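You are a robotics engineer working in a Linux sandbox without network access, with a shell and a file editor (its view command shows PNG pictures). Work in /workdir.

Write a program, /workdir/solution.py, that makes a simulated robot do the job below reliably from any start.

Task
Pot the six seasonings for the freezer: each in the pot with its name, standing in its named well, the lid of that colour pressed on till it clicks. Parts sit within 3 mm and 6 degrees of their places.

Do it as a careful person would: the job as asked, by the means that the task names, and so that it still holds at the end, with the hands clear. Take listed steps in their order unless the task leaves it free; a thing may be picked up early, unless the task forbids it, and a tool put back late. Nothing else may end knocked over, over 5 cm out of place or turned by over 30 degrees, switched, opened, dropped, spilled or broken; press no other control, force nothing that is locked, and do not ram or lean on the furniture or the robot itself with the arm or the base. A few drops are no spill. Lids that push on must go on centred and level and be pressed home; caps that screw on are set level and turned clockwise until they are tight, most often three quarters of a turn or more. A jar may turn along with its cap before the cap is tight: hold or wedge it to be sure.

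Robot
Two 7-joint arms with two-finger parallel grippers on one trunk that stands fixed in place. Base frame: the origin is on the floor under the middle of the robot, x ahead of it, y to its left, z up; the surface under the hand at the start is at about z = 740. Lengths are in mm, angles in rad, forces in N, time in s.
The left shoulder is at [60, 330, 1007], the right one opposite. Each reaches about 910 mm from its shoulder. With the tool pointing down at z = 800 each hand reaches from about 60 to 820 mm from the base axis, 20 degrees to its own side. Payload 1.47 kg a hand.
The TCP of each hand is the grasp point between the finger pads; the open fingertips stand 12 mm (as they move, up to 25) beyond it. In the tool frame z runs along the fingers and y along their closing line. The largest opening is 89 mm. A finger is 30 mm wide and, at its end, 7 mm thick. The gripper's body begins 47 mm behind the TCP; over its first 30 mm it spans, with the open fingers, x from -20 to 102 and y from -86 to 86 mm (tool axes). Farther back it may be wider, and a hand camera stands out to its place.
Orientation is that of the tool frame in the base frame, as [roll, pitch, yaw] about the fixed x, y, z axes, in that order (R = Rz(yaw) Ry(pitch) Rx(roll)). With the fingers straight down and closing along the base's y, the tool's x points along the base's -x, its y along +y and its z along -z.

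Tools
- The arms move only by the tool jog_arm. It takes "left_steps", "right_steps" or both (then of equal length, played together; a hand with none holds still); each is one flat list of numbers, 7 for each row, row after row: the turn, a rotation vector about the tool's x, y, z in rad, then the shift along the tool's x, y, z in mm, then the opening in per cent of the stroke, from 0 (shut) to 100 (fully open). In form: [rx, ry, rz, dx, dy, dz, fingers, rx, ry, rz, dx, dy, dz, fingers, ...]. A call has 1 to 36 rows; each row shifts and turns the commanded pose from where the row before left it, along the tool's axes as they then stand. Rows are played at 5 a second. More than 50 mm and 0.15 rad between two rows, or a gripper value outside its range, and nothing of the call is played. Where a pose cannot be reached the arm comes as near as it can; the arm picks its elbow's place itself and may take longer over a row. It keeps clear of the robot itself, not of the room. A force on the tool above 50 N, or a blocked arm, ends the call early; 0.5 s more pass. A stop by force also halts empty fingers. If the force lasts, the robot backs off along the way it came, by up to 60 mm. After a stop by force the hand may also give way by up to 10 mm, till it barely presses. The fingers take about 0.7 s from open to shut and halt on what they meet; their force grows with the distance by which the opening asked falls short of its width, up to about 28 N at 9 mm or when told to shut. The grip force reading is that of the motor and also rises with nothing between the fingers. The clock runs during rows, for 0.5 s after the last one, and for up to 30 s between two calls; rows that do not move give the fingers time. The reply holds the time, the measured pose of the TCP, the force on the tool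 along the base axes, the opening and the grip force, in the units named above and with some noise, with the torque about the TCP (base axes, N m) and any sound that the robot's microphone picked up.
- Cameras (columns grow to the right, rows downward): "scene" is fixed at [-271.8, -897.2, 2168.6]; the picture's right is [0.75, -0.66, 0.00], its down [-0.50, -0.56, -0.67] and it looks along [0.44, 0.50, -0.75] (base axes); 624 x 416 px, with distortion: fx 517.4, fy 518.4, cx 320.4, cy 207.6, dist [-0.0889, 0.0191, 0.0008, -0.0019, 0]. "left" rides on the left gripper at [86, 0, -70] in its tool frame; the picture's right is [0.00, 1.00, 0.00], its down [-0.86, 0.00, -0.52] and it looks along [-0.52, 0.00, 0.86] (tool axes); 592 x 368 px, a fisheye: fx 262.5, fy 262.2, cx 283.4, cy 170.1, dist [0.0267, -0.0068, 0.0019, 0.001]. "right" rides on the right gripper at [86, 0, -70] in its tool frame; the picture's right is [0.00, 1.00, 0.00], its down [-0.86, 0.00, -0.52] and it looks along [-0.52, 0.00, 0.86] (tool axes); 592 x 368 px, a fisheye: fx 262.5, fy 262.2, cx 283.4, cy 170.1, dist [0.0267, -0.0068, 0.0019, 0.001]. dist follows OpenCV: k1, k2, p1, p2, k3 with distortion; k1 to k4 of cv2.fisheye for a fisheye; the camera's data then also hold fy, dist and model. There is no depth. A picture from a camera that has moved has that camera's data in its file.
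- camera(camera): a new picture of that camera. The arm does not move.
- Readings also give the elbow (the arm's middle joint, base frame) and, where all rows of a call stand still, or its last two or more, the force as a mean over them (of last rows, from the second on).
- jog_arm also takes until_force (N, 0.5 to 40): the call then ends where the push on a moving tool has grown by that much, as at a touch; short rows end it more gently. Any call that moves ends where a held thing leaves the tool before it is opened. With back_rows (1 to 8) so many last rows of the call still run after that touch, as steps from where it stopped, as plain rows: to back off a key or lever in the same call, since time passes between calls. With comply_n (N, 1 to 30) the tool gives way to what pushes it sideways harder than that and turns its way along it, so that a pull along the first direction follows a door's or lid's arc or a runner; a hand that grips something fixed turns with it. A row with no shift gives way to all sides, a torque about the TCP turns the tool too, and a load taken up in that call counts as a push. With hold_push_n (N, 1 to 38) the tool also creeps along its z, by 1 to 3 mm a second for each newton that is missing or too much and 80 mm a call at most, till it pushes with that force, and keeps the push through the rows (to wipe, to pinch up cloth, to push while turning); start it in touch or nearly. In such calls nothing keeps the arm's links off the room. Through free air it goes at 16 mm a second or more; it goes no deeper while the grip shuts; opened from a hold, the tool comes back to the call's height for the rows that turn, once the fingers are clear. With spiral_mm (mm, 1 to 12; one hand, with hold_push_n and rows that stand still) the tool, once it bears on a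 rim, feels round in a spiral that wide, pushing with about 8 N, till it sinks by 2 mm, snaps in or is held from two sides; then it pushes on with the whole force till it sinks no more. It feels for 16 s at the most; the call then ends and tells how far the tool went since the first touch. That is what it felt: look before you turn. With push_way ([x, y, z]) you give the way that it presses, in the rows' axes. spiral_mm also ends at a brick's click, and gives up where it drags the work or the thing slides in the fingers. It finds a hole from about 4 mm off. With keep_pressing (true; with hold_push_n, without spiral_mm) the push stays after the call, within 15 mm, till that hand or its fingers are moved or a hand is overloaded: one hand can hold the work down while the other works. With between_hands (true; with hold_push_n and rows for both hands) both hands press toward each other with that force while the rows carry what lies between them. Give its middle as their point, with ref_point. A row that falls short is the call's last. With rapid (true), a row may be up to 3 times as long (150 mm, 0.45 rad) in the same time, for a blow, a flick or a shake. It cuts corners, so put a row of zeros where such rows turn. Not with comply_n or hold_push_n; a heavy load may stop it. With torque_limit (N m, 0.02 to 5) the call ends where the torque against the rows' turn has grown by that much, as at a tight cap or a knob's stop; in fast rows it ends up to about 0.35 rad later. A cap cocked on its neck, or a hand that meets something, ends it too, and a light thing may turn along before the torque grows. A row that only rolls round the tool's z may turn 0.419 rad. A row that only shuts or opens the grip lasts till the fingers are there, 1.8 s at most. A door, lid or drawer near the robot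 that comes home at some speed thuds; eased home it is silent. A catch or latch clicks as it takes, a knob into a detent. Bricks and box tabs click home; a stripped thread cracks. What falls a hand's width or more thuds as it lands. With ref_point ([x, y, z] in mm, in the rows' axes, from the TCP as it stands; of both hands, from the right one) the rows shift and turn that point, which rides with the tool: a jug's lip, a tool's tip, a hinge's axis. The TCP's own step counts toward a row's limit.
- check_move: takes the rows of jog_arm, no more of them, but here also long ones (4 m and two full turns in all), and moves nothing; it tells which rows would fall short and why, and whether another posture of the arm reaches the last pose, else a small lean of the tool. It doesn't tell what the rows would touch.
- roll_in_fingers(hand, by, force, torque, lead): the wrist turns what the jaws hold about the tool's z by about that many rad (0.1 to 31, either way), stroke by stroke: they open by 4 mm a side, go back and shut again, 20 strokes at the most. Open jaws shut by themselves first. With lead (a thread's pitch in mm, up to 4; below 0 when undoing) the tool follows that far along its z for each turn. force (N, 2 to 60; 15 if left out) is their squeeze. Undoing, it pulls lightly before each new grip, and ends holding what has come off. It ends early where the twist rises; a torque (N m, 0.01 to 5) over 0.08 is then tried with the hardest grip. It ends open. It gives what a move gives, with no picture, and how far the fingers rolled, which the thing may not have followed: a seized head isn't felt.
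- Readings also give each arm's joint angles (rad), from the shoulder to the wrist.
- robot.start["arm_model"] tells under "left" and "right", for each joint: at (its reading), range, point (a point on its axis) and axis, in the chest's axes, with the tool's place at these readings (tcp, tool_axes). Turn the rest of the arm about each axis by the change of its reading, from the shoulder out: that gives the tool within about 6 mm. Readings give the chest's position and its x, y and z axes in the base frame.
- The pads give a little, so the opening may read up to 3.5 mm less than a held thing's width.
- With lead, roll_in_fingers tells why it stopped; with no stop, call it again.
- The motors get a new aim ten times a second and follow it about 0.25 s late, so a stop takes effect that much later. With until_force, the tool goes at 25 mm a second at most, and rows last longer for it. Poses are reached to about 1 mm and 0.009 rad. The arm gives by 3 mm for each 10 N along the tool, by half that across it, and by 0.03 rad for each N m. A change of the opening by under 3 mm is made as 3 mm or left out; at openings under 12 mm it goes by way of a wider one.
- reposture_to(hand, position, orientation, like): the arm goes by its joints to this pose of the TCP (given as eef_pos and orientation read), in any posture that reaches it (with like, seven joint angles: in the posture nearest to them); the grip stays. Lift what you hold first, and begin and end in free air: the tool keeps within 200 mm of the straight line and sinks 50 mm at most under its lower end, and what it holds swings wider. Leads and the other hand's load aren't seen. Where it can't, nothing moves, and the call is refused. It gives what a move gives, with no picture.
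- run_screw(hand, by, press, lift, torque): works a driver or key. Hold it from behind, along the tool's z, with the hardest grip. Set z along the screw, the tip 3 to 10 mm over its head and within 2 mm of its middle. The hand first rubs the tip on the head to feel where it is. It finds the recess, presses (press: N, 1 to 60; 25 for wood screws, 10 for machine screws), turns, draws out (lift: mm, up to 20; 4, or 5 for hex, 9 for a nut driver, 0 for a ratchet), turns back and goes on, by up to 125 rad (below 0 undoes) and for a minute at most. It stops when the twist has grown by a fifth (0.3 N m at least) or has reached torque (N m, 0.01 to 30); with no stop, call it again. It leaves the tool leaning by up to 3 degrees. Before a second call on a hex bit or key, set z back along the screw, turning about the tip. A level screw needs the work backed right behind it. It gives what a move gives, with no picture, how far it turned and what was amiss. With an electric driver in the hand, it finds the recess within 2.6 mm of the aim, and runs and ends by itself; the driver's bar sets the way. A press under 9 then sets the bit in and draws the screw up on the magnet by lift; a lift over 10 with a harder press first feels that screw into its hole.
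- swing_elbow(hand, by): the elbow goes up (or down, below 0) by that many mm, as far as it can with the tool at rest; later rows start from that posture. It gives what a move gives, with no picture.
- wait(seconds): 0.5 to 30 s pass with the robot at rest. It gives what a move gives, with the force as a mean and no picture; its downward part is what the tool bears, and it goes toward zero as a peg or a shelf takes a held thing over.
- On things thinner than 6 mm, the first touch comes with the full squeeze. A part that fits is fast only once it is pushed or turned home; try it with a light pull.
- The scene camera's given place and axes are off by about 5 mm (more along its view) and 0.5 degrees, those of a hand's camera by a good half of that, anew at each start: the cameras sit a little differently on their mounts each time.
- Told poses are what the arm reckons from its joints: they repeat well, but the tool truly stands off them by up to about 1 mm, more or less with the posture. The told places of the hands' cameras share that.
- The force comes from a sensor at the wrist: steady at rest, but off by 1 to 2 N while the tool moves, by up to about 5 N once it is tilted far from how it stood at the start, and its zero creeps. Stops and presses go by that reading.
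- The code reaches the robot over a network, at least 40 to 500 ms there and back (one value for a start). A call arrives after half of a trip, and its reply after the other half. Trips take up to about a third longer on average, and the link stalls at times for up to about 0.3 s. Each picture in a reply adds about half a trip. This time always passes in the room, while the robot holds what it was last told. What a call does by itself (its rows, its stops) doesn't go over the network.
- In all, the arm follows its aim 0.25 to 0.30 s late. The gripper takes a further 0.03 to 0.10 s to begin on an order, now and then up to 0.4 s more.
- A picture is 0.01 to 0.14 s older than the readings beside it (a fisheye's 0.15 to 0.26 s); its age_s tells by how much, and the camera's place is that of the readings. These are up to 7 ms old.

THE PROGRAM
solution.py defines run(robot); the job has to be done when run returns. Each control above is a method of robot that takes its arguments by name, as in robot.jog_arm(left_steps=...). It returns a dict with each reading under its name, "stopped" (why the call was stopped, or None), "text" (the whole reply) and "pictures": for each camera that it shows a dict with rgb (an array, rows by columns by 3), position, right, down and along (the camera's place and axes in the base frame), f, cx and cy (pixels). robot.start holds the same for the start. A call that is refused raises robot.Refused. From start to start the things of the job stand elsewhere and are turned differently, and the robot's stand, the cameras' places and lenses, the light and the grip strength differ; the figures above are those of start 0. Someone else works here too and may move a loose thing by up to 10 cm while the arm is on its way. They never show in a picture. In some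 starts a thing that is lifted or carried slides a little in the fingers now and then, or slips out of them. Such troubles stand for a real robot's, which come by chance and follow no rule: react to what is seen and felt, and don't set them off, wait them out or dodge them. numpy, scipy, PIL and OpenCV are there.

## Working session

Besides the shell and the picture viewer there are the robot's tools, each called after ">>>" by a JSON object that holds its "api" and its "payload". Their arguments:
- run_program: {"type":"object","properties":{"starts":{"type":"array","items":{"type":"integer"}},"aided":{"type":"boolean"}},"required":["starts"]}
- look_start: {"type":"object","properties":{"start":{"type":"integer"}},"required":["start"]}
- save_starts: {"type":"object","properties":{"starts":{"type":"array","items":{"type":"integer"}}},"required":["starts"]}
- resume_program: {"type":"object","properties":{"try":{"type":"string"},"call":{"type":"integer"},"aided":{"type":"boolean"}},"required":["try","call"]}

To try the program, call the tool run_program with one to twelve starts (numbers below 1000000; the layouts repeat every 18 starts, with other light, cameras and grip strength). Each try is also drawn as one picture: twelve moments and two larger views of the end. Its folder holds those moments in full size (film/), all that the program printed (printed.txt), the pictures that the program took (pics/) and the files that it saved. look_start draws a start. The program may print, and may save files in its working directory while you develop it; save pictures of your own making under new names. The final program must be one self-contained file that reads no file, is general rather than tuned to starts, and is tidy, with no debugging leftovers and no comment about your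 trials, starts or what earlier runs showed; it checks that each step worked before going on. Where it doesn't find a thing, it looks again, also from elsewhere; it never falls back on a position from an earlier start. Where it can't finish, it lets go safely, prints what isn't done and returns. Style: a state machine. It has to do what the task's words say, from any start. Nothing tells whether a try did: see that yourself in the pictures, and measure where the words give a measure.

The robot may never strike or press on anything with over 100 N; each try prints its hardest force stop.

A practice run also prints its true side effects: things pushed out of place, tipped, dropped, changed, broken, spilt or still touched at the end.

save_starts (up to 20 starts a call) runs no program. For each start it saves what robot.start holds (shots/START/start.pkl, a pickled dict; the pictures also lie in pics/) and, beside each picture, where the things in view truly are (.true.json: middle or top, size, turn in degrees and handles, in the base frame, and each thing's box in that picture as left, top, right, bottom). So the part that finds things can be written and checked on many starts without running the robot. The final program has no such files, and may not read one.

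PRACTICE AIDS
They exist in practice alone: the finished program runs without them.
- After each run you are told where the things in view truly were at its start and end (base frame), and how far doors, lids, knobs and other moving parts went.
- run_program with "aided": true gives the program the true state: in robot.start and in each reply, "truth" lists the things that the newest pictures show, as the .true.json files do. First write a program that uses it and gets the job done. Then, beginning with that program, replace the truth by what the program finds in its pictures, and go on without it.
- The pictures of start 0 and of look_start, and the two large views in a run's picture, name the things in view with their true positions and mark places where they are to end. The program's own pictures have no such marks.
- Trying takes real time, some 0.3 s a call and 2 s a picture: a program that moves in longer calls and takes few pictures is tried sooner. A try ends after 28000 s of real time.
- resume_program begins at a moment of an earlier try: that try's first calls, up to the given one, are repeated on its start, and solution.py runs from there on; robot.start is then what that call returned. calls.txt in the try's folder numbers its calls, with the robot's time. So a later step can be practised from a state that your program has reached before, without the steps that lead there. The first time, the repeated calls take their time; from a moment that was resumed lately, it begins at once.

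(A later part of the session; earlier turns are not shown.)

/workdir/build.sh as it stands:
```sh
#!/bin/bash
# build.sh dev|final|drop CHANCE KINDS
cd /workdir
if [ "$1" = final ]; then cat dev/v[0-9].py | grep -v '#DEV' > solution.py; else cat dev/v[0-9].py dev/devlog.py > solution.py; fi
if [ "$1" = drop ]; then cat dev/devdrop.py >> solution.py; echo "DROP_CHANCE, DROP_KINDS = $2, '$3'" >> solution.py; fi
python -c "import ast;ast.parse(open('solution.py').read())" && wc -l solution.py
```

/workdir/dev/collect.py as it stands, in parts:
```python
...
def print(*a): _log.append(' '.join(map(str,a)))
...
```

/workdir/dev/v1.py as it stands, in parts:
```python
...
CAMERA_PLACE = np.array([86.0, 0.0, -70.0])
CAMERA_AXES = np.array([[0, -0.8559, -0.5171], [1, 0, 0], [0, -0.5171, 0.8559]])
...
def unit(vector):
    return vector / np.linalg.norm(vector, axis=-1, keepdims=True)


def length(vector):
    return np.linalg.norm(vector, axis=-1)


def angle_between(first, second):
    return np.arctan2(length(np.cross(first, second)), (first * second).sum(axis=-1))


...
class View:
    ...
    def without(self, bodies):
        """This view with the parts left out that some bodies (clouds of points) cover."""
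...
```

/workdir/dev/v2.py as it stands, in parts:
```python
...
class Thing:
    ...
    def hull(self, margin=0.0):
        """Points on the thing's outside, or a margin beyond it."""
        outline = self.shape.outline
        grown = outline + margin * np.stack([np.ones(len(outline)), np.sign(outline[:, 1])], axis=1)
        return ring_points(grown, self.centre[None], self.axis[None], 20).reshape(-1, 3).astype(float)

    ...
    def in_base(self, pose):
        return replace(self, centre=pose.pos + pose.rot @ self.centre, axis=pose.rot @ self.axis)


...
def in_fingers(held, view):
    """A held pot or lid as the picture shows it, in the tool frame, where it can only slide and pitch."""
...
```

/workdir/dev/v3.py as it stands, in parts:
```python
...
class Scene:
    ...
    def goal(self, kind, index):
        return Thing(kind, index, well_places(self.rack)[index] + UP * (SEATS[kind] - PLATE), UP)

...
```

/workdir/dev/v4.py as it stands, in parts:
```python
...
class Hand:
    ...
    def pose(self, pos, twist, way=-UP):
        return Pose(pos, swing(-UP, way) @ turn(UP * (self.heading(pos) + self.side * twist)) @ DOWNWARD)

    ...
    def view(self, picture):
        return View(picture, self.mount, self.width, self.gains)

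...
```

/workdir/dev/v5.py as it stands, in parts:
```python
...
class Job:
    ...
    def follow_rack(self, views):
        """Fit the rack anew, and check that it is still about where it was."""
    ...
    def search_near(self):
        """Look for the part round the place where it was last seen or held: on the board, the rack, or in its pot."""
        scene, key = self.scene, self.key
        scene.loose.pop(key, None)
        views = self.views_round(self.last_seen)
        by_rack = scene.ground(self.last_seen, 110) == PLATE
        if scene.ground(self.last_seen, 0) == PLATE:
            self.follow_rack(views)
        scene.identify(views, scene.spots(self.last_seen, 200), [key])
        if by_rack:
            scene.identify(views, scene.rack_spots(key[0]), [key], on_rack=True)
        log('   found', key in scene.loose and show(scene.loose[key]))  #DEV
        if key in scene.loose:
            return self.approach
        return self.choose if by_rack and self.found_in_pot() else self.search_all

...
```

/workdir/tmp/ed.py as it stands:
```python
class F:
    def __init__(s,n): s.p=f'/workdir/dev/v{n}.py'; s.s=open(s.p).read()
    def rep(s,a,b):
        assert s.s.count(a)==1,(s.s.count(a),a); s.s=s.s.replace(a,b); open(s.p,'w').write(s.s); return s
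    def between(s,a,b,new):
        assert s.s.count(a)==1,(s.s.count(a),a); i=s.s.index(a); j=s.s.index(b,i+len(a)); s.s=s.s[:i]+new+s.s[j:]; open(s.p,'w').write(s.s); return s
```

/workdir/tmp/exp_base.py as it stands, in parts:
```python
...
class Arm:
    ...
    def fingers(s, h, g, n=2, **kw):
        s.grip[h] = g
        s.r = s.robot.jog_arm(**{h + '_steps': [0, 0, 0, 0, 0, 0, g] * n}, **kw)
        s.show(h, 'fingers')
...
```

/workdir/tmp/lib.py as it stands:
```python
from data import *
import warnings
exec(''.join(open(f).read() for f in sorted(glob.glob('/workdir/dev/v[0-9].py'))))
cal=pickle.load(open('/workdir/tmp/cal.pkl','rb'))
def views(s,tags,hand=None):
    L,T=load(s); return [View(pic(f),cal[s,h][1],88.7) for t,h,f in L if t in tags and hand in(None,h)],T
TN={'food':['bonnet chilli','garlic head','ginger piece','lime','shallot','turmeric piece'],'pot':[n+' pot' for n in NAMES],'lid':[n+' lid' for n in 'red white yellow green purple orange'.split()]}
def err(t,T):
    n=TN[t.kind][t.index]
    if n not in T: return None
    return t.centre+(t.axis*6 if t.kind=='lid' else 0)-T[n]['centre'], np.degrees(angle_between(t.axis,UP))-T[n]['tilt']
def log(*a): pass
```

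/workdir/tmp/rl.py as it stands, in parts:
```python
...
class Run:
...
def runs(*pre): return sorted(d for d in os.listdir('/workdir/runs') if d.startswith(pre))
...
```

View /workdir/tmp/a.png

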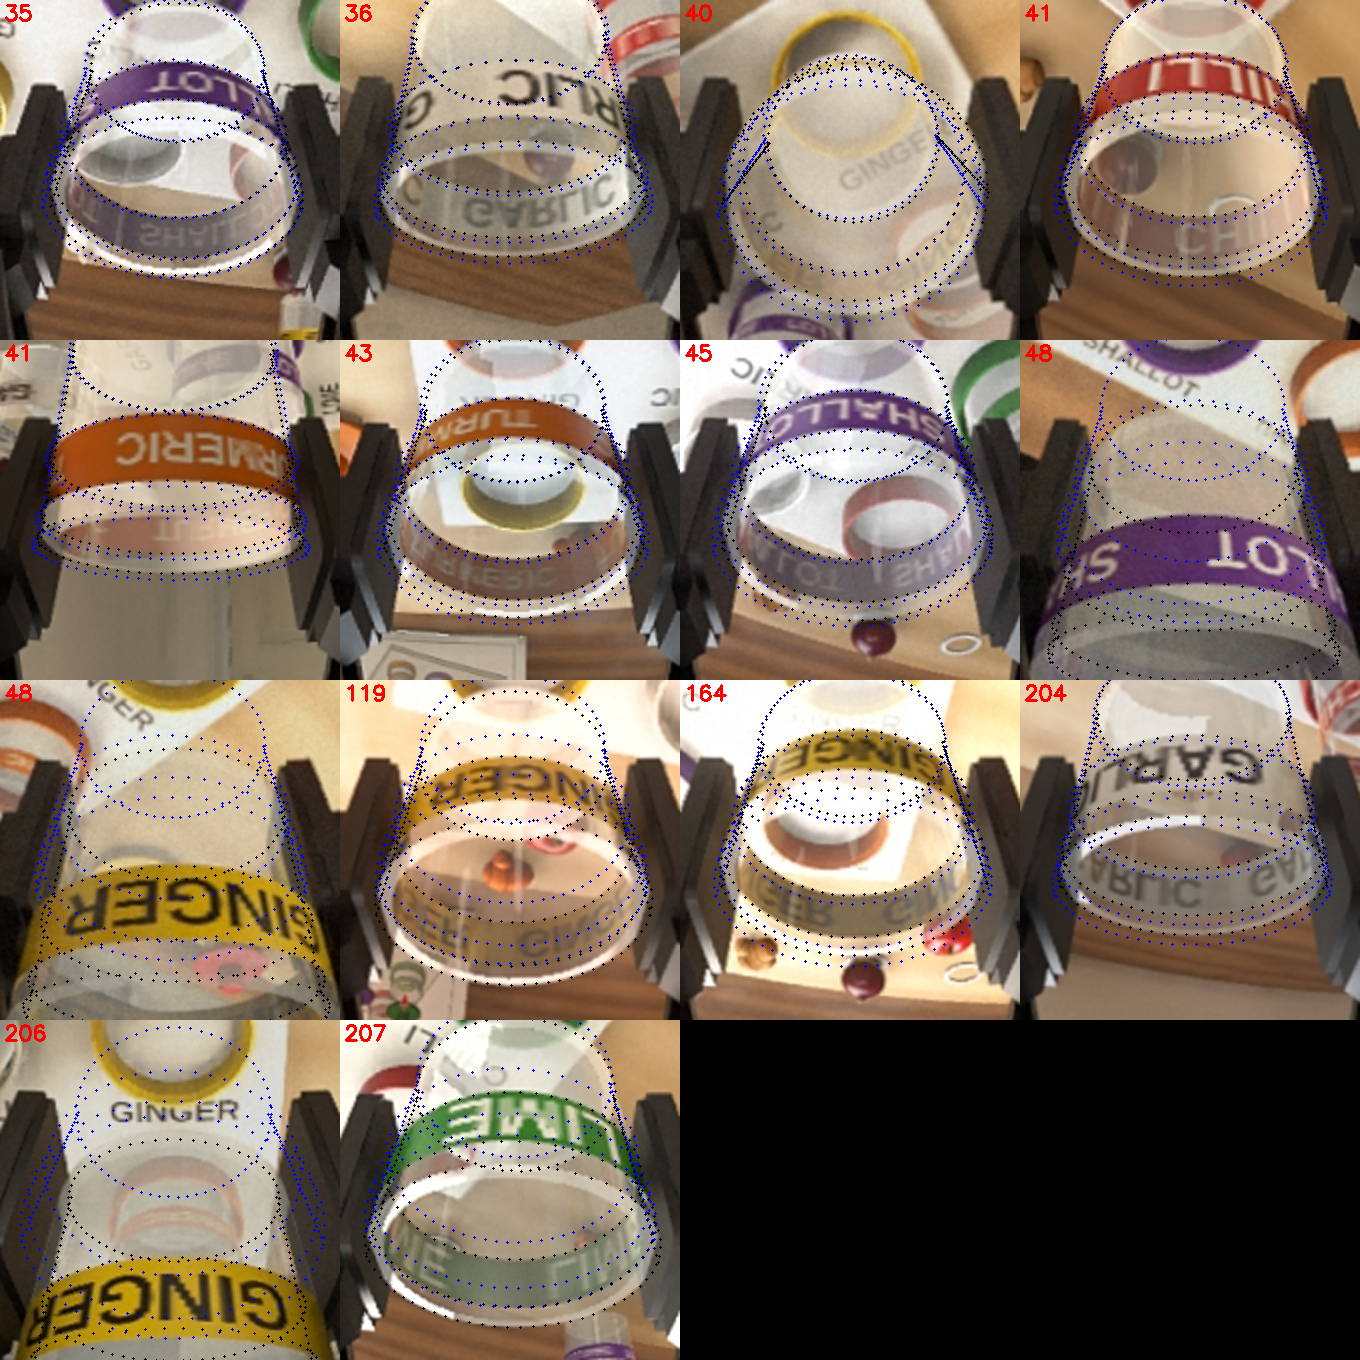

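```bash
cd /workdir/tmp && python - <<'E'
from ed import F
f=F(5)
f.rep('''        """Note how the part now sits in the fingers. Tells whether it has slid or turned there."""
''','''        """Note how the part now sits in the fingers. Tells whether it has slid or turned there.

        One picture tells little about distance, so a shift along the line of sight counts in full only after a setback.
        """
''')
f.rep('''        seen = in_fingers(held, view)
        slid = length(seen.centre - held.centre) > 3.5 or angle_between(seen.axis, held.axis) > 0.07
''','''        seen, sight = in_fingers(held, view), unit(held.centre - CAMERA_PLACE)
        shift = seen.centre - held.centre
        if not self.setbacks[self.key]:
            shift -= 0.7 * (shift @ sight) * sight
        slid = length(shift) > 3.5 or angle_between(seen.axis, held.axis) > (0.1 if held.kind == 'lid' else 0.07)
''')
E
cd .. && grep -n "high [5-9]" runs/027_start20[49]/log.txt | head; sed -n '/^align garlic lid/,/^verify garlic lid/p' runs/027_start209/log.txt | cut -c1-260;  sed -n '/^align shallot lid/,/^verify shallot lid/p' runs/027_start209/log.txt | cut -c1-260; sed -n '/^align turmeric lid/,/^verify turmeric lid/p' runs/027_start204/log.txt | cut -c1-260
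```

```text
runs/027_start204/log.txt:513:   high 6.9
runs/027_start204/log.txt:546:   high 5.4
runs/027_start209/log.txt:551:   high 5.6
runs/027_start209/log.txt:584:   high 6.8
align garlic lid
   PIC 68 cpu 71
   held [-0.18 -0.   27.89] [-0.  0. -1.] -> [ 0.47 -0.08 27.37] [ 0.02  0.   -1.  ] garlic lid [536.   78.2 862.8] tilt 2 q 0.74 
   rack [490.43  78.03   1.22] 0.6
   pot off [-2.43 -0.66  0.  ] garlic pot [535.   78.4 793. ] tilt 0 q 1.00
   jog right 2 {} [534.78  78.51 885.  ] err [ 0.12 -0.91  0.4 ] F [0.0, -0.2, -0.2] w 19.5 t 603.9 []
lower garlic lid
   jog right 10 {'until_force': 5} [534.78  78.51 840.89] err [ 0.42  0.69 13.81] F [0.4, 0.3, 0.5] w 19.5 t 606.6 ["stopped in row 6 (right hand): the force on the tool changed by as much as was asked; the commanded pose now lies on the row's line, as far alo
press garlic lid
   high 6.8
   jog right 4 {'hold_push_n': 28, 'push_way': [0.0018064791546500722, 6.46798030521147e-09, 0.9999983683152007], 'spiral_mm': 2} [535.2  79.2 854.7] err [ 1.4  1.3 -3.3] F [0.9, 1.3, 6.0] w 19.5 t 624.0 ['the right tool went since the first touch: [1.2, 1.6, 
   jog right 4 {'hold_push_n': 28, 'push_way': [-0.018998856853967315, 0.05555399376102594, 0.9982749106410731], 'comply_n': 3} [536.6  80.5 851.4] err [ 1.3  0.7 -0.3] F [-2.8, -2.4, 26.3] w 19.5 t 625.6 []
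   jog right 4 {'hold_push_n': 33, 'push_way': [-0.018998856853967315, 0.05555399376102594, 0.9982749106410731], 'spiral_mm': 3} [537.9  81.2 851.1] err [ 0.7  0.  -3.3] F [0.1, -0.3, 1.2] w 19.5 t 630.5 ['the right tool went since the first touch: [0.8, -0.1,
release garlic lid
   jog right 2 {} [538.6  81.2 847.8] err [ 0.2  0.2 -0.8] F [0.3, 0.2, -0.1] w 34.7 t 631.9 []
   jog right 2 {} [538.6  81.2 890. ] err [ 0.5  0.2 -0.3] F [0.4, 0.0, -0.1] w 34.7 t 633.3 []
verify garlic lid
align shallot lid
   PIC 65 cpu 69
   held [-0.44  0.   27.87] [ 0. -0. -1.] -> [ 0.16  0.19 27.22] [ 0.04  0.   -1.  ] shallot lid [441.1  75.8 863.4] tilt 1 q 0.80 
   rack [490.03  78.1    1.2 ] 0.67
   pot off [-1.1  1.7  0. ] shallot pot [441.9  78.8 793. ] tilt 0 q 1.00
   jog right 2 {} [441.57  78.72 885.  ] err [-0.37 -0.62  0.1 ] F [0.1, 0.3, 0.1] w 19.5 t 550.1 []
lower shallot lid
   jog right 10 {'until_force': 5} [441.57  78.72 840.87] err [-0.67 -0.12 12.63] F [0.1, -0.1, -0.1] w 19.5 t 552.9 ["stopped in row 7 (right hand): the force on the tool changed by as much as was asked; the commanded pose now lies on the row's line, as far a
press shallot lid
   high 5.6
   jog right 4 {'hold_push_n': 28, 'push_way': [-0.0038278458490427973, 6.467985173485725e-09, 0.9999926737712412], 'spiral_mm': 2} [440.9  78.6 853.5] err [ 0.2 -0.1 -1.2] F [3.1, -0.6, 7.1] w 19.5 t 570.4 ['the right tool went since the first touch: [-0.6, -
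   jog right 4 {'hold_push_n': 28, 'push_way': [-0.004999979166692708, -0.004592580036896084, 0.9999769539429083], 'comply_n': 3} [441.1  78.5 852.3] err [ 1.2  0.2 -0.9] F [-0.6, -5.1, 26.2] w 19.5 t 572.0 []
   jog right 4 {'hold_push_n': 33, 'push_way': [-0.006999942833473391, -0.0065924443155406225, 0.9999537691704925], 'spiral_mm': 3} [442.3  78.7 851.4] err [ 1.6 -0.6 -4.3] F [-0.3, -1.0, 1.7] w 19.2 t 582.4 ['the right tool went since the first touch: [1.6, -
release shallot lid
   jog right 2 {} [443.9  78.1 847.1] err [ 0.6  0.9 -0.7] F [0.1, -0.1, 0.4] w 34.7 t 583.8 []
   jog right 2 {} [444.5  79.  890. ] err [-0.1 -0.5  0.5] F [0.0, 0.2, 0.0] w 34.7 t 585.1 []
verify shallot lid
align turmeric lid
   PIC 64 cpu 76
   held [-0.31  0.   27.83] [ 0.01 -0.   -1.  ] -> [ 0.57  0.93 27.43] [ 0.01  0.   -1.  ] turmeric lid [430.4 -38.  863.6] tilt 0 q 0.69 
   rack [476.92  50.24  -0.03] 0.69
   pot off [-0.36 -0.54  0.  ] turmeric pot [429.5 -38.3 793. ] tilt 0 q 1.00
   jog right 2 {} [429.14 -39.15 885.  ] err [-0.64  0.05 -0.1 ] F [0.5, -0.9, -0.6] w 19.2 t 505.1 []
lower turmeric lid
   jog right 10 {'until_force': 5} [429.14 -39.15 840.84] err [-0.14  0.15 12.36] F [0.5, -0.9, -0.7] w 19.6 t 507.7 ["stopped in row 6 (right hand): the force on the tool changed by as much as was asked; the commanded pose now lies on the row's line, as far a
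press turmeric lid
   high 5.4
   jog right 4 {'hold_push_n': 28, 'push_way': [-0.006721663141110909, 6.46798450162347e-09, 0.9999774093671403], 'spiral_mm': 2} [429.  -39.  853.2] err [ 0.4  0.1 -1.9] F [-0.2, -0.5, 7.7] w 19.6 t 524.9 ['the right tool went since the first touch: [-0.1, -0
   jog right 4 {'hold_push_n': 28, 'push_way': [-0.006721663141110909, 6.46798450162347e-09, 0.9999774093671403], 'comply_n': 3} [429.4 -38.9 851.3] err [ 1.4  0.8 -0.4] F [-2.1, -2.9, 27.1] w 19.6 t 526.2 []
   jog right 4 {'hold_push_n': 33, 'push_way': [-0.006721663141110909, 6.46798450162347e-09, 0.9999774093671403], 'spiral_mm': 3} [430.8 -38.1 850.9] err [ 0.2  0.3 -3.2] F [-0.4, -2.0, 0.8] w 19.6 t 531.7 ['the right tool went since the first touch: [0.0, 0.5
release turmeric lid
   jog right 2 {} [431.  -37.8 847.7] err [ 1.   0.4 -0.6] F [0.3, -1.2, -0.8] w 34.8 t 532.9 []
   jog right 2 {} [432.  -37.4 890. ] err [-0.5 -0.1  0. ] F [0.2, -1.2, -1.0] w 34.8 t 533.8 []
verify turmeric lid
```

```bash
cd /workdir/tmp && cat > h5.py <<'E'
from rl import *
np.set_printoptions(precision=2,suppress=True,linewidth=200)
def vecs(l): return [np.array(s.replace(',',' ').split(),float) for s in re.findall(r'\[([-\d\s.,e]+)\]',l)]
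rows=[]
for name in runs('020','021','026','027'):
    r=Run(name); L=r.log
    for i,l in enumerate(L):
        if l.startswith('align') and l.endswith('lid'):
            blk=[]
            for m in L[i+1:]:
                if m.startswith(('verify','recover','approach')): break
                blk.append(m)
            if not any(m.startswith('release') for m in blk) or not any('pot off' in m for m in blk) or any('SLID' in m for m in blk): continue
            off=vecs([m for m in blk if 'pot off' in m][0])[0]
            k=[j for j,m in enumerate(blk) if m.startswith('lower')][0]
            aim=vecs(blk[k-1])[0]; h=blk[k-1].split()[1]
            k=[j for j,m in enumerate(blk) if m.startswith('release')][0]
            v=vecs(blk[k+1]); end=v[0]+v[1]
            held=vecs([m for m in blk if m.startswith('   held')][0])
            high=float([m for m in blk if 'high' in m][0].split()[1])
            n=int([m for m in blk if 'PIC' in m][0].split()[1]); p=pic(r.files[n-1]); y=np.array(p['right'])[:2]; y/=np.linalg.norm(y); 
            rot=Rotation.from_matrix(np.array([p[k] for k in('right','down','along')]).T).as_matrix()@CAMERA_AXES.T; x=unit(rot[:2,0])
            B=np.array([x,y]); rows.append([*(B@off[:2]),*(B@(end-aim)[:2]),*(held[2]-held[0]),high,h=='left'])
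R=np.array(rows); print(len(R)); print('off',R[:,:2].mean(0),R[:,:2].std(0),'moved',R[:,2:4].mean(0),R[:,2:4].std(0))
for a in(0,1):
    X=np.c_[R[:,a],R[:,4:7],np.ones(len(R))]; c,res,*_=np.linalg.lstsq(X,R[:,2+a],rcond=None); print('axis',a,'coef(off,dx,dy,dz,1)',c,'rest',np.std(R[:,2+a]-X@c))
print(R[R[:,7]>4.5])
E
python h5.py
```

```text
225
off [ 0.28 -0.03] [0.56 0.82] moved [-0.13  0.36] [1.27 1.15]
axis 0 coef(off,dx,dy,dz,1) [-0.6  -0.22  0.31  0.12 -0.01] rest 1.1936398356052933
axis 1 coef(off,dx,dy,dz,1) [-0.67  0.07  0.72 -0.09  0.1 ] rest 0.9736628173591272
[[ 2.03 -0.32 -0.48  1.18  1.16  0.24 -0.05  6.4   1.  ]
 [ 0.24 -1.12  1.96 -0.6  -0.73  0.08 -0.63  5.1   0.  ]
 [ 1.16  1.05 -1.41 -1.62  0.69 -0.24 -0.27  6.4   0.  ]
 [ 2.37  0.51 -0.14 -1.14 -0.86 -0.18  1.47  8.1   1.  ]
 [ 0.67  2.01 -0.36  0.16 -1.08  0.79  0.98  6.5   0.  ]
 [ 0.78  0.69  1.63 -0.12  0.84  0.3  -0.67  6.3   0.  ]
 [ 0.82 -0.66 -1.76  2.32  1.45  0.91 -0.1   6.9   0.  ]
 [ 0.21 -0.61 -2.31  2.43  0.88  0.93 -0.4   5.4   0.  ]
 [ 0.1  -1.79 -0.98  2.08 -0.18 -0.24 -0.2   6.2   0.  ]
 [ 0.68  0.78 -1.1   0.6   1.7   0.48 -0.53  5.1   0.  ]
 [ 1.5   1.36 -2.76  1.03  0.6   0.19 -0.65  5.6   0.  ]
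 [ 2.18 -1.27 -3.13  3.83  0.65 -0.08 -0.52  6.8   0.  ]]
```

```bash
cd /workdir/tmp && python - <<'E'
from ed import F
f=F(5)
f.between('''        view = view.without([held.in_base(view.tool).hull(2)])
''','''        rot = pose.rot if held.kind''','''        self.follow_rack([view.without([held.in_base(view.tool).hull(2)])])
''')
f.rep('''        pos = target - rot @ held.centre
''','''        pos = scene.goal(*self.key).centre - rot @ held.centre
''')
f.rep('''        self.held = seen if slid else replace(held, centre=np.where([0, 1, 0], seen.centre, held.centre))
''','''        self.held = seen if slid else held
''')
E
cd .. && sed -n '/def see_hold/,/def lower/p' dev/v5.py && ./build.sh dev
```

```text
    def see_hold(self, view):
        """Note how the part now sits in the fingers. Tells whether it has slid or turned there.

        One picture tells little about distance, so a shift along the line of sight counts in full only after a setback.
        """
        held = self.held
        if held.kind == 'food':
            guess, y = held.in_base(view.tool), view.tool.rot[:, 1]
            play = [[*(0.4 * y), 0, 0, 0], [*(2.5 * unit(np.cross(y, guess.centre - view.pos))), 0, 0, 0]]
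            seen = recognise(guess, [view], play=play, blurs=(5,) * 4 + (2.5,) * 5 + guess.shape.blurs, count=40).in_tool(view.tool)
            log('   held', held.centre, held.axis, '->', seen.centre, seen.axis, show(seen.in_base(view.tool)))  #DEV
            self.held = seen if seen.quality > 0.15 else held
            return False
        seen, sight = in_fingers(held, view), unit(held.centre - CAMERA_PLACE)
        shift = seen.centre - held.centre
        if not self.setbacks[self.key]:
            shift -= 0.7 * (shift @ sight) * sight
        slid = length(shift) > 3.5 or angle_between(seen.axis, held.axis) > (0.1 if held.kind == 'lid' else 0.07)
        log('   held', held.centre, held.axis, '->', seen.centre, seen.axis, show(seen.in_base(view.tool)), 'SLID' * bool(slid))  #DEV
        self.held = seen if slid else held
        return slid

    def align(self):
        """See how the part now sits in the fingers and where its place is, and line the two up."""
        hand, scene, pose = self.hand, self.scene, self.plan.pose
        view = hand.look()
        slid, held = self.see_hold(view), self.held
        if not self.plan.final or slid and (held.kind == 'pot' or angle_between(held.axis, -UP) > DIRECT_PITCH['lid']):
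            self.go_for(plan_resting, hand, held)
            return self.lower
        self.follow_rack([view.without([held.in_base(view.tool).hull(2)])])
        rot = pose.rot if held.kind == 'food' else swing(pose.rot @ held.axis, UP) @ pose.rot
        pos = scene.goal(*self.key).centre - rot @ held.centre
        self.plan.pose = Pose(np.array([*pos[:2], pose.pos[2]]) if held.kind == 'food' else pos, rot)
        hand.move(self.plan.pose.at_least(CARRY - 5))
        return self.lower

    @property
    def short_of_seat(self):
        log('   high', round(self.hand.aim.pos[2] - self.plan.pose.pos[2], 1))  #DEV
        return self.hand.aim.pos[2] - self.plan.pose.pos[2] > 4.5

    def lower(self):
1542 solution.py
```

>>> {"api": "run_program", "payload": {"starts": [210,211,212,213,214,215,216,217,218,219]}}

```text
start 210: the program ran to its end; ended at 601 s after 381 calls; force stops 0; side effects: none; picture: runs/028_start210/film.png
truly, at the start (base frame, mm): cold rack middle [526.0, 45.0, 768.0], turned -93.0 degrees; chilli pot middle [565.0, 254.0, 777.0], turned -93.0 degrees; garlic head middle [636.0, -303.0, 769.0], turned -22.0 degrees; ginger pot middle [697.0, 437.0, 777.0], turned 46.0 degrees; garlic pot middle [526.0, 503.0, 765.0], turned 94.0 degrees; ginger piece middle [694.0, 107.0, 761.0], turned -43.0 degrees; lime pot middle [405.0, 234.0, 772.0], turned 177.0 degrees; shallot pot middle [654.0, 351.0, 777.0], turned -5.0 degrees; bonnet chilli middle [621.0, 446.0, 766.0], turned -11.0 degrees; shallot middle [702.0, 186.0, 768.0], turned 7.0 degrees; turmeric pot middle [441.0, 357.0, 777.0], turned -120.0 degrees; turmeric piece middle [696.0, 37.0, 760.0], turned -71.0 degrees; lime middle [682.0, -195.0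, 769.0], turned -16.0 degrees; red lid middle [406.0, -272.0, 766.0], turned 26.0 degrees; yellow lid middle [433.0, -152.0, 766.0], turned -63.0 degrees; green lid middle [567.0, -247.0, 766.0], turned -97.0 degrees
truly, at the end (base frame, mm): cold rack middle [526.0, 46.0, 768.0], turned -93.0 degrees; chilli pot middle [582.0, 131.0, 793.0], turned -105.0 degrees; garlic head middle [582.0, 46.0, 789.0], turned 4.0 degrees; ginger pot middle [575.0, -45.0, 793.0], turned 3.0 degrees; garlic pot middle [579.0, 44.0, 793.0], turned 51.0 degrees; lime pot middle [488.0, 135.0, 793.0], turned 136.0 degrees; shallot pot middle [485.0, 48.0, 793.0], turned -46.0 degrees; bonnet chilli middle [580.0, 135.0, 786.0], turned -37.0 degrees; shallot middle [478.0, 45.0, 788.0], turned -13.0 degrees; turmeric pot middle [481.0, -40.0, 793.0], turned -148.0 degrees; turmeric piece middle [486.0, -37.0, 780.0], turned -100.0 degrees; red lid middle [582.0, 131.0, 826.0], turned -2.0 degrees; yellow lid middle [575.0, -45.0, 826.0], turned -45.0 degrees; green lid middle [488.0, 135.0, 826.0], turned -62.0 degrees; white lid middle [579.0, 44.0, 826.0], turned 147.0 degrees; purple lid middle [485.0, 48.0, 826.0], turned -9.0 degrees
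All six seasonings are potted, in their wells, with their lids on.

start 211: the program ran to its end; ended at 602 s after 377 calls; force stops 0; side effects: none; picture: runs/028_start211/film.png
truly, at the start (base frame, mm): cold rack middle [479.0, 21.0, 768.0], turned -90.0 degrees; chilli pot middle [399.0, 310.0, 777.0], turned -115.0 degrees; garlic head middle [718.0, -125.0, 758.0], turned -154.0 degrees; ginger pot middle [509.0, 331.0, 777.0], turned 78.0 degrees; garlic pot middle [661.0, 379.0, 777.0], turned -173.0 degrees; ginger piece middle [644.0, 91.0, 761.0], turned -40.0 degrees; lime pot middle [418.0, 231.0, 777.0], turned -90.0 degrees; shallot pot middle [525.0, 475.0, 771.0], turned -35.0 degrees; bonnet chilli middle [673.0, 230.0, 766.0], turned 104.0 degrees; shallot middle [648.0, 171.0, 768.0], turned 9.0 degrees; turmeric pot middle [372.0, 478.0, 770.0], turned 25.0 degrees; turmeric piece middle [744.0, -3.0, 748.0], turned 176.0 degrees; lime middle [648.0, -211.0, 769.0], turned -13.0 degrees; red lid middle [422.0, -277.0, 766.0], turned -90.0 degrees; yellow lid middle [407.0, -185.0, 766.0], turned -30.0 degrees; green lid middle [571.0, -280.0, 766.0], turned 78.0 degrees
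truly, at the end (base frame, mm): cold rack middle [479.0, 21.0, 768.0], turned -90.0 degrees; chilli pot middle [531.0, 109.0, 793.0], turned -129.0 degrees; garlic head middle [527.0, 23.0, 790.0], turned -134.0 degrees; ginger pot middle [532.0, -66.0, 793.0], turned 47.0 degrees; garlic pot middle [532.0, 22.0, 793.0], turned 156.0 degrees; ginger piece middle [533.0, -58.0, 783.0], turned -63.0 degrees; lime pot middle [437.0, 109.0, 793.0], turned -104.0 degrees; shallot pot middle [438.0, 21.0, 793.0], turned -82.0 degrees; bonnet chilli middle [538.0, 107.0, 786.0], turned 84.0 degrees; shallot middle [434.0, 18.0, 788.0], turned -14.0 degrees; turmeric pot middle [439.0, -66.0, 793.0], turned -46.0 degrees; turmeric piece middle [429.0, -68.0, 779.0], turned -111.0 degrees; lime middle [438.0, 114.0, 789.0], turned 39.0 degrees; red lid middle [531.0, 109.0, 826.0], turned -59.0 degrees; yellow lid middle [532.0, -66.0, 826.0], turned -29.0 degrees; green lid middle [437.0, 109.0, 826.0], turned 123.0 degrees
All six seasonings are potted, in their wells, with their lids on.

start 212: the program ran to its end; ended at 592 s after 379 calls; force stops 0; side effects: none; picture: runs/028_start212/film.png
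truly, at the start (base frame, mm): cold rack middle [482.0, 33.0, 768.0], turned -89.0 degrees; chilli pot middle [523.0, 424.0, 777.0], turned 16.0 degrees; garlic head middle [722.0, -153.0, 758.0], turned 168.0 degrees; ginger pot middle [638.0, 391.0, 777.0], turned -57.0 degrees; garlic pot middle [354.0, 399.0, 773.0], turned 172.0 degrees; ginger piece middle [646.0, 105.0, 761.0], turned -40.0 degrees; lime pot middle [389.0, 231.0, 777.0], turned -30.0 degrees; shallot pot middle [538.0, 337.0, 777.0], turned -71.0 degrees; bonnet chilli middle [684.0, 254.0, 766.0], turned 140.0 degrees; shallot middle [650.0, 184.0, 768.0], turned 10.0 degrees; turmeric pot middle [418.0, 330.0, 777.0], turned -89.0 degrees; turmeric piece middle [698.0, -54.0, 760.0], turned 4.0 degrees; lime middle [652.0, -197.0, 769.0], turned -13.0 degrees; red lid middle [426.0, -305.0, 766.0], turned -179.0 degrees; yellow lid middle [396.0, -196.0, 766.0], turned 141.0 degrees; green lid middle [383.0, -424.0, 757.0], turned 43.0 degrees
truly, at the end (base frame, mm): cold rack middle [482.0, 33.0, 768.0], turned -89.0 degrees; chilli pot middle [533.0, 122.0, 793.0], turned -14.0 degrees; garlic head middle [533.0, 31.0, 790.0], turned -165.0 degrees; ginger pot middle [536.0, -53.0, 793.0], turned -103.0 degrees; garlic pot middle [535.0, 35.0, 793.0], turned -172.0 degrees; ginger piece middle [543.0, -49.0, 788.0], turned -25.0 degrees; lime pot middle [439.0, 121.0, 793.0], turned -32.0 degrees; shallot pot middle [441.0, 33.0, 793.0], turned -87.0 degrees; bonnet chilli middle [535.0, 120.0, 787.0], turned 125.0 degrees; shallot middle [442.0, 41.0, 788.0], turned -17.0 degrees; turmeric pot middle [442.0, -55.0, 793.0], turned -136.0 degrees; turmeric piece middle [449.0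, -55.0, 780.0], turned 3.0 degrees; lime middle [437.0, 117.0, 788.0], turned 21.0 degrees; red lid middle [533.0, 122.0, 826.0], turned -134.0 degrees; yellow lid middle [536.0, -53.0, 826.0], turned 156.0 degrees; green lid middle [439.0, 121.0, 826.0], turned 102.0 degrees
All six seasonings are potted, in their wells, with their lids on.

start 213: the program ran to its end; ended at 623 s after 393 calls; force stops 0; side effects: none; picture: runs/028_start213/film.png
truly, at the start (base frame, mm): cold rack middle [432.0, 80.0, 768.0], turned -90.0 degrees; chilli pot middle [523.0, 275.0, 777.0], turned 164.0 degrees; garlic head middle [487.0, -279.0, 769.0], turned 178.0 degrees; ginger pot middle [426.0, 500.0, 777.0], turned -51.0 degrees; garlic pot middle [628.0, 377.0, 777.0], turned 13.0 degrees; ginger piece middle [598.0, 152.0, 761.0], turned -38.0 degrees; lime pot middle [306.0, 283.0, 773.0], turned -110.0 degrees; shallot pot middle [305.0, 523.0, 772.0], turned 87.0 degrees; bonnet chilli middle [323.0, 391.0, 766.0], turned 167.0 degrees; shallot middle [601.0, 229.0, 768.0], turned 9.0 degrees; turmeric pot middle [432.0, 283.0, 777.0], turned 83.0 degrees; turmeric piece middle [599.0, 34.0, 760.0], turned 35.0 degrees; lime middle [600.0, -152.0, 769.0], turned -14.0 degrees; red lid middle [494.0, -382.0, 754.0], turned 88.0 degrees; yellow lid middle [392.0, -359.0, 763.0], turned 69.0 degrees; green lid middle [463.0, -218.0, 766.0], turned -90.0 degrees
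truly, at the end (base frame, mm): cold rack middle [432.0, 80.0, 768.0], turned -90.0 degrees; chilli pot middle [484.0, 169.0, 793.0], turned 147.0 degrees; ginger pot middle [485.0, -8.0, 793.0], turned -110.0 degrees; garlic pot middle [484.0, 80.0, 793.0], turned -18.0 degrees; ginger piece middle [480.0, -3.0, 781.0], turned -57.0 degrees; lime pot middle [390.0, 168.0, 793.0], turned 173.0 degrees; shallot pot middle [390.0, 81.0, 793.0], turned 15.0 degrees; bonnet chilli middle [489.0, 171.0, 786.0], turned 130.0 degrees; shallot middle [386.0, 78.0, 788.0], turned -14.0 degrees; turmeric pot middle [391.0, -8.0, 793.0], turned 38.0 degrees; turmeric piece middle [397.0, -4.0, 780.0], turned 18.0 degrees; lime middle [394.0, 172.0, 789.0], turned 33.0 degrees; red lid middle [484.0, 169.0, 826.0], turned 148.0 degrees; yellow lid middle [485.0, -8.0, 826.0], turned 118.0 degrees; green lid middle [390.0, 168.0, 826.0], turned -54.0 degrees; white lid middle [484.0, 80.0, 826.0], turned 29.0 degrees
All six seasonings are potted, in their wells, with their lids on.

start 214: the program ran to its end; ended at 621 s after 403 calls; force stops 0; side effects: none; picture: runs/028_start214/film.png
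truly, at the start (base frame, mm): cold rack middle [431.0, -93.0, 768.0], turned -90.0 degrees; chilli pot middle [469.0, 333.0, 777.0], turned -117.0 degrees; garlic head middle [645.0, -176.0, 769.0], turned -147.0 degrees; ginger pot middle [481.0, 215.0, 777.0], turned -156.0 degrees; garlic pot middle [303.0, 311.0, 772.0], turned 11.0 degrees; ginger piece middle [596.0, -23.0, 761.0], turned -40.0 degrees; lime pot middle [364.0, 92.0, 777.0], turned 177.0 degrees; shallot pot middle [573.0, 310.0, 777.0], turned -163.0 degrees; bonnet chilli middle [580.0, 183.0, 766.0], turned -35.0 degrees; shallot middle [600.0, 56.0, 768.0], turned 9.0 degrees; turmeric pot middle [333.0, 204.0, 777.0], turned -3.0 degrees; turmeric piece middle [581.0, -119.0, 760.0], turned -132.0 degrees; lime middle [599.0, -325.0, 769.0], turned -14.0 degrees; red lid middle [330.0, -391.0, 766.0], turned 112.0 degrees; yellow lid middle [562.0, -419.0, 766.0], turned -21.0 degrees; green lid middle [470.0, -405.0, 766.0], turned 127.0 degrees
truly, at the end (base frame, mm): cold rack middle [431.0, -93.0, 768.0], turned -90.0 degrees; chilli pot middle [483.0, -4.0, 793.0], turned -164.0 degrees; garlic head middle [485.0, -91.0, 789.0], turned -116.0 degrees; ginger pot middle [484.0, -180.0, 793.0], turned 174.0 degrees; garlic pot middle [483.0, -92.0, 793.0], turned -19.0 degrees; ginger piece middle [481.0, -174.0, 781.0], turned -37.0 degrees; lime pot middle [389.0, -4.0, 793.0], turned 148.0 degrees; shallot pot middle [390.0, -93.0, 793.0], turned 153.0 degrees; bonnet chilli middle [483.0, -4.0, 786.0], turned -43.0 degrees; shallot middle [384.0, -94.0, 788.0], turned -16.0 degrees; turmeric pot middle [390.0, -181.0, 793.0], turned -50.0 degrees; turmeric piece middle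 [399.0, -180.0, 780.0], turned -140.0 degrees; lime middle [391.0, 1.0, 789.0], turned 29.0 degrees; red lid middle [483.0, -4.0, 826.0], turned 155.0 degrees; yellow lid middle [484.0, -180.0, 826.0], turned 10.0 degrees; green lid middle [389.0, -4.0, 826.0], turned -172.0 degrees
All six seasonings are potted, in their wells, with their lids on.

start 215: the program ran to its end; ended at 723 s after 384 calls; force stops 0; side effects: none; picture: runs/028_start215/film.png
truly, at the start (base frame, mm): cold rack middle [474.0, 87.0, 768.0], turned -91.0 degrees; chilli pot middle [506.0, 297.0, 777.0], turned -91.0 degrees; garlic head middle [635.0, 84.0, 769.0], turned -109.0 degrees; ginger pot middle [718.0, 282.0, 771.0], turned -97.0 degrees; garlic pot middle [353.0, 498.0, 772.0], turned 53.0 degrees; ginger piece middle [642.0, 156.0, 761.0], turned -39.0 degrees; lime pot middle [392.0, 374.0, 777.0], turned 91.0 degrees; shallot pot middle [665.0, 450.0, 777.0], turned -66.0 degrees; bonnet chilli middle [660.0, 375.0, 766.0], turned -155.0 degrees; shallot middle [646.0, 233.0, 768.0], turned 8.0 degrees; turmeric pot middle [518.0, 378.0, 777.0], turned 87.0 degrees; turmeric piece middle [571.0, 284.0, 760.0], turned -121.0 degrees; lime middle [638.0, -148.0, 769.0], turned -15.0 degrees; red lid middle [497.0, -223.0, 766.0], turned -80.0 degrees; yellow lid middle [371.0, -168.0, 766.0], turned -172.0 degrees; green lid middle [664.0, -240.0, 766.0], turned -82.0 degrees
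truly, at the end (base frame, mm): cold rack middle [474.0, 87.0, 768.0], turned -91.0 degrees; chilli pot middle [528.0, 175.0, 793.0], turned -105.0 degrees; garlic head middle [527.0, 85.0, 789.0], turned -119.0 degrees; ginger pot middle [526.0, -2.0, 793.0], turned -125.0 degrees; garlic pot middle [527.0, 86.0, 793.0], turned -10.0 degrees; lime pot middle [434.0, 176.0, 793.0], turned 68.0 degrees; shallot pot middle [433.0, 88.0, 793.0], turned -110.0 degrees; bonnet chilli middle [529.0, 175.0, 786.0], turned 176.0 degrees; turmeric pot middle [432.0, -1.0, 793.0], turned 59.0 degrees; turmeric piece middle [440.0, 1.0, 780.0], turned -142.0 degrees; lime middle [438.0, 176.0, 789.0], turned 20.0 degrees; red lid middle [528.0, 175.0, 826.0], turned -129.0 degrees; yellow lid middle [526.0, -2.0, 826.0], turned -155.0 degrees; green lid middle [434.0, 176.0, 826.0], turned -37.0 degrees; white lid middle [527.0, 86.0, 826.0], turned 169.0 degrees; purple lid middle [433.0, 88.0, 826.0], turned 38.0 degrees
All six seasonings are potted, in their wells, with their lids on.

start 216: the program ran to its end; ended at 705 s after 384 calls; force stops 0; side effects: none; picture: runs/028_start216/film.png
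truly, at the start (base frame, mm): cold rack middle [486.0, 43.0, 768.0], turned -88.0 degrees; chilli pot middle [651.0, 393.0, 777.0], turned 115.0 degrees; garlic head middle [693.0, -41.0, 769.0], turned -105.0 degrees; ginger pot middle [434.0, 461.0, 777.0], turned 81.0 degrees; garlic pot middle [527.0, 488.0, 773.0], turned 81.0 degrees; ginger piece middle [650.0, 120.0, 761.0], turned -37.0 degrees; lime pot middle [382.0, 273.0, 777.0], turned -155.0 degrees; shallot pot middle [529.0, 242.0, 777.0], turned 22.0 degrees; bonnet chilli middle [693.0, 255.0, 766.0], turned 27.0 degrees; shallot middle [651.0, 197.0, 768.0], turned 11.0 degrees; turmeric pot middle [466.0, 335.0, 777.0], turned 173.0 degrees; turmeric piece middle [528.0, -232.0, 760.0], turned 125.0 degrees; lime middle [660.0, -184.0, 769.0], turned -12.0 degrees; red lid middle [528.0, -335.0, 766.0], turned -146.0 degrees; yellow lid middle [379.0, -285.0, 764.0], turned 170.0 degrees; green lid middle [637.0, -373.0, 766.0], turned 158.0 degrees
truly, at the end (base frame, mm): cold rack middle [486.0, 44.0, 768.0], turned -88.0 degrees; chilli pot middle [536.0, 134.0, 793.0], turned 84.0 degrees; ginger pot middle [542.0, -43.0, 793.0], turned 21.0 degrees; garlic pot middle [539.0, 46.0, 793.0], turned 37.0 degrees; ginger piece middle [539.0, -46.0, 781.0], turned -52.0 degrees; lime pot middle [442.0, 131.0, 793.0], turned -173.0 degrees; shallot pot middle [445.0, 42.0, 793.0], turned 24.0 degrees; shallot middle [441.0, 40.0, 788.0], turned 1.0 degrees; turmeric pot middle [448.0, -45.0, 793.0], turned 141.0 degrees; turmeric piece middle [442.0, -50.0, 780.0], turned 159.0 degrees; lime middle [438.0, 133.0, 788.0], turned 36.0 degrees; red lid middle [536.0, 134.0, 826.0], turned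 -102.0 degrees; yellow lid middle [542.0, -43.0, 826.0], turned -161.0 degrees; green lid middle [442.0, 131.0, 826.0], turned -143.0 degrees; white lid middle [539.0, 46.0, 826.0], turned -123.0 degrees; purple lid middle [445.0, 42.0, 826.0], turned 47.0 degrees
All six seasonings are potted, in their wells, with their lids on.

start 217: the program ran to its end; ended at 573 s after 401 calls; force stops 0; side effects: none; picture: runs/028_start217/film.png
truly, at the start (base frame, mm): cold rack middle [492.0, -78.0, 768.0], turned -88.0 degrees; chilli pot middle [570.0, 140.0, 777.0], turned 153.0 degrees; garlic head middle [755.0, -22.0, 752.0], turned 34.0 degrees; ginger pot middle [511.0, 221.0, 777.0], turned -88.0 degrees; garlic pot middle [369.0, 331.0, 777.0], turned -30.0 degrees; ginger piece middle [655.0, -3.0, 761.0], turned -39.0 degrees; lime pot middle [440.0, 149.0, 777.0], turned -178.0 degrees; shallot pot middle [586.0, 306.0, 777.0], turned -165.0 degrees; bonnet chilli middle [372.0, 232.0, 766.0], turned -64.0 degrees; shallot middle [657.0, 76.0, 768.0], turned 11.0 degrees; turmeric pot middle [505.0, 346.0, 777.0], turned -104.0 degrees; turmeric piece middle [707.0, -74.0, 760.0], turned -5.0 degrees; lime middle [667.0, -305.0, 769.0], turned -12.0 degrees; red lid middle [490.0, -534.0, 757.0], turned 87.0 degrees; yellow lid middle [572.0, -306.0, 766.0], turned 62.0 degrees; green lid middle [379.0, -388.0, 761.0], turned 123.0 degrees
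truly, at the end (base frame, mm): cold rack middle [492.0, -78.0, 768.0], turned -88.0 degrees; chilli pot middle [541.0, 12.0, 793.0], turned 134.0 degrees; garlic head middle [546.0, -84.0, 784.0], turned 21.0 degrees; ginger pot middle [548.0, -164.0, 793.0], turned -45.0 degrees; garlic pot middle [545.0, -76.0, 793.0], turned -75.0 degrees; ginger piece middle [551.0, -165.0, 781.0], turned -48.0 degrees; lime pot middle [448.0, 9.0, 793.0], turned 163.0 degrees; shallot pot middle [451.0, -80.0, 793.0], turned 179.0 degrees; bonnet chilli middle [542.0, 6.0, 786.0], turned -81.0 degrees; shallot middle [449.0, -83.0, 788.0], turned 1.0 degrees; turmeric pot middle [454.0, -167.0, 793.0], turned -150.0 degrees; turmeric piece middle [452.0, -160.0, 780.0], turned -15.0 degrees; lime middle [444.0, 11.0, 788.0], turned 20.0 degrees; red lid middle [541.0, 12.0, 826.0], turned 140.0 degrees; yellow lid middle [548.0, -164.0, 826.0], turned 75.0 degrees; green lid middle [448.0, 9.0, 826.0], turned -179.0 degrees
garlic lid: stopped in row 14 (right hand): the held thing left the tool
All six seasonings are potted, in their wells, with their lids on.

start 218: the program ran to its end; ended at 669 s after 407 calls; force stops 0; side effects: none; picture: runs/028_start218/film.png
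truly, at the start (base frame, mm): cold rack middle [468.0, -47.0, 768.0], turned 97.0 degrees; chilli pot middle [491.0, 410.0, 773.0], turned -77.0 degrees; garlic head middle [585.0, -371.0, 769.0], turned -31.0 degrees; ginger pot middle [650.0, 342.0, 777.0], turned -147.0 degrees; garlic pot middle [376.0, 270.0, 773.0], turned -12.0 degrees; ginger piece middle [660.0, 32.0, 761.0], turned -42.0 degrees; lime pot middle [401.0, 155.0, 777.0], turned 162.0 degrees; shallot pot middle [490.0, 289.0, 777.0], turned -129.0 degrees; bonnet chilli middle [591.0, 147.0, 766.0], turned -27.0 degrees; shallot middle [666.0, 111.0, 768.0], turned 8.0 degrees; turmeric pot middle [572.0, 259.0, 777.0], turned -93.0 degrees; turmeric piece middle [720.0, -284.0, 751.0], turned -57.0 degrees; lime middle [655.0, -270.0, 769.0], turned -15.0 degrees; red lid middle [556.0, -455.0, 766.0], turned 7.0 degrees; yellow lid middle [372.0, -247.0, 764.0], turned -95.0 degrees; green lid middle [467.0, -416.0, 766.0], turned 121.0 degrees
truly, at the end (base frame, mm): cold rack middle [468.0, -47.0, 768.0], turned 97.0 degrees; chilli pot middle [428.0, -141.0, 793.0], turned -152.0 degrees; ginger pot middle [405.0, 34.0, 793.0], turned 171.0 degrees; garlic pot middle [417.0, -53.0, 793.0], turned -38.0 degrees; lime pot middle [521.0, -129.0, 793.0], turned 133.0 degrees; shallot pot middle [510.0, -41.0, 793.0], turned -157.0 degrees; bonnet chilli middle [431.0, -144.0, 786.0], turned -57.0 degrees; shallot middle [509.0, -33.0, 788.0], turned -1.0 degrees; turmeric pot middle [499.0, 46.0, 793.0], turned -122.0 degrees; lime middle [520.0, -127.0, 788.0], turned 0.0 degrees; red lid middle [428.0, -141.0, 826.0], turned 52.0 degrees; yellow lid middle [405.0, 34.0, 826.0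], turned -78.0 degrees; green lid middle [521.0, -129.0, 826.0], turned 152.0 degrees; white lid middle [417.0, -53.0, 826.0], turned -111.0 degrees; purple lid middle [510.0, -41.0, 826.0], turned 148.0 degrees; orange lid middle [499.0, 46.0, 826.0], turned -73.0 degrees
All six seasonings are potted, in their wells, with their lids on.

start 219: the program ran to its end; ended at 660 s after 379 calls; force stops 0; side effects: none; picture: runs/028_start219/film.png
truly, at the start (base frame, mm): cold rack middle [403.0, 29.0, 768.0], turned -86.0 degrees; chilli pot middle [396.0, 326.0, 777.0], turned 4.0 degrees; garlic head middle [364.0, -241.0, 769.0], turned 97.0 degrees; ginger pot middle [489.0, 330.0, 777.0], turned -16.0 degrees; garlic pot middle [456.0, 450.0, 777.0], turned -99.0 degrees; ginger piece middle [565.0, 111.0, 761.0], turned -35.0 degrees; lime pot middle [316.0, 404.0, 777.0], turned -176.0 degrees; shallot pot middle [617.0, 349.0, 773.0], turned 169.0 degrees; bonnet chilli middle [580.0, 28.0, 766.0], turned -147.0 degrees; shallot middle [563.0, 188.0, 768.0], turned 13.0 degrees; turmeric pot middle [261.0, 215.0, 772.0], turned 95.0 degrees; turmeric piece middle [514.0, -254.0, 760.0], turned 127.0 degrees; lime middle [583.0, -193.0, 769.0], turned -10.0 degrees; red lid middle [527.0, -349.0, 766.0], turned 25.0 degrees; yellow lid middle [322.0, -160.0, 766.0], turned 6.0 degrees; green lid middle [397.0, -427.0, 757.0], turned -114.0 degrees
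truly, at the end (base frame, mm): cold rack middle [403.0, 29.0, 768.0], turned -86.0 degrees; chilli pot middle [450.0, 121.0, 793.0], turned 1.0 degrees; ginger pot middle [461.0, -56.0, 793.0], turned -49.0 degrees; garlic pot middle [455.0, 32.0, 793.0], turned -147.0 degrees; ginger piece middle [460.0, -49.0, 781.0], turned -60.0 degrees; lime pot middle [356.0, 115.0, 793.0], turned 134.0 degrees; shallot pot middle [362.0, 27.0, 793.0], turned 121.0 degrees; shallot middle [356.0, 26.0, 788.0], turned -16.0 degrees; turmeric pot middle [367.0, -60.0, 793.0], turned 76.0 degrees; turmeric piece middle [359.0, -62.0, 780.0], turned 146.0 degrees; lime middle [353.0, 111.0, 788.0], turned 29.0 degrees; red lid middle [450.0, 121.0, 826.0], turned 81.0 degrees; yellow lid middle [461.0, -56.0, 826.0], turned 17.0 degrees; green lid middle [356.0, 115.0, 826.0], turned -43.0 degrees; white lid middle [455.0, 32.0, 826.0], turned -84.0 degrees; purple lid middle [362.0, 27.0, 826.0], turned -56.0 degrees
All six seasonings are potted, in their wells, with their lids on.
```

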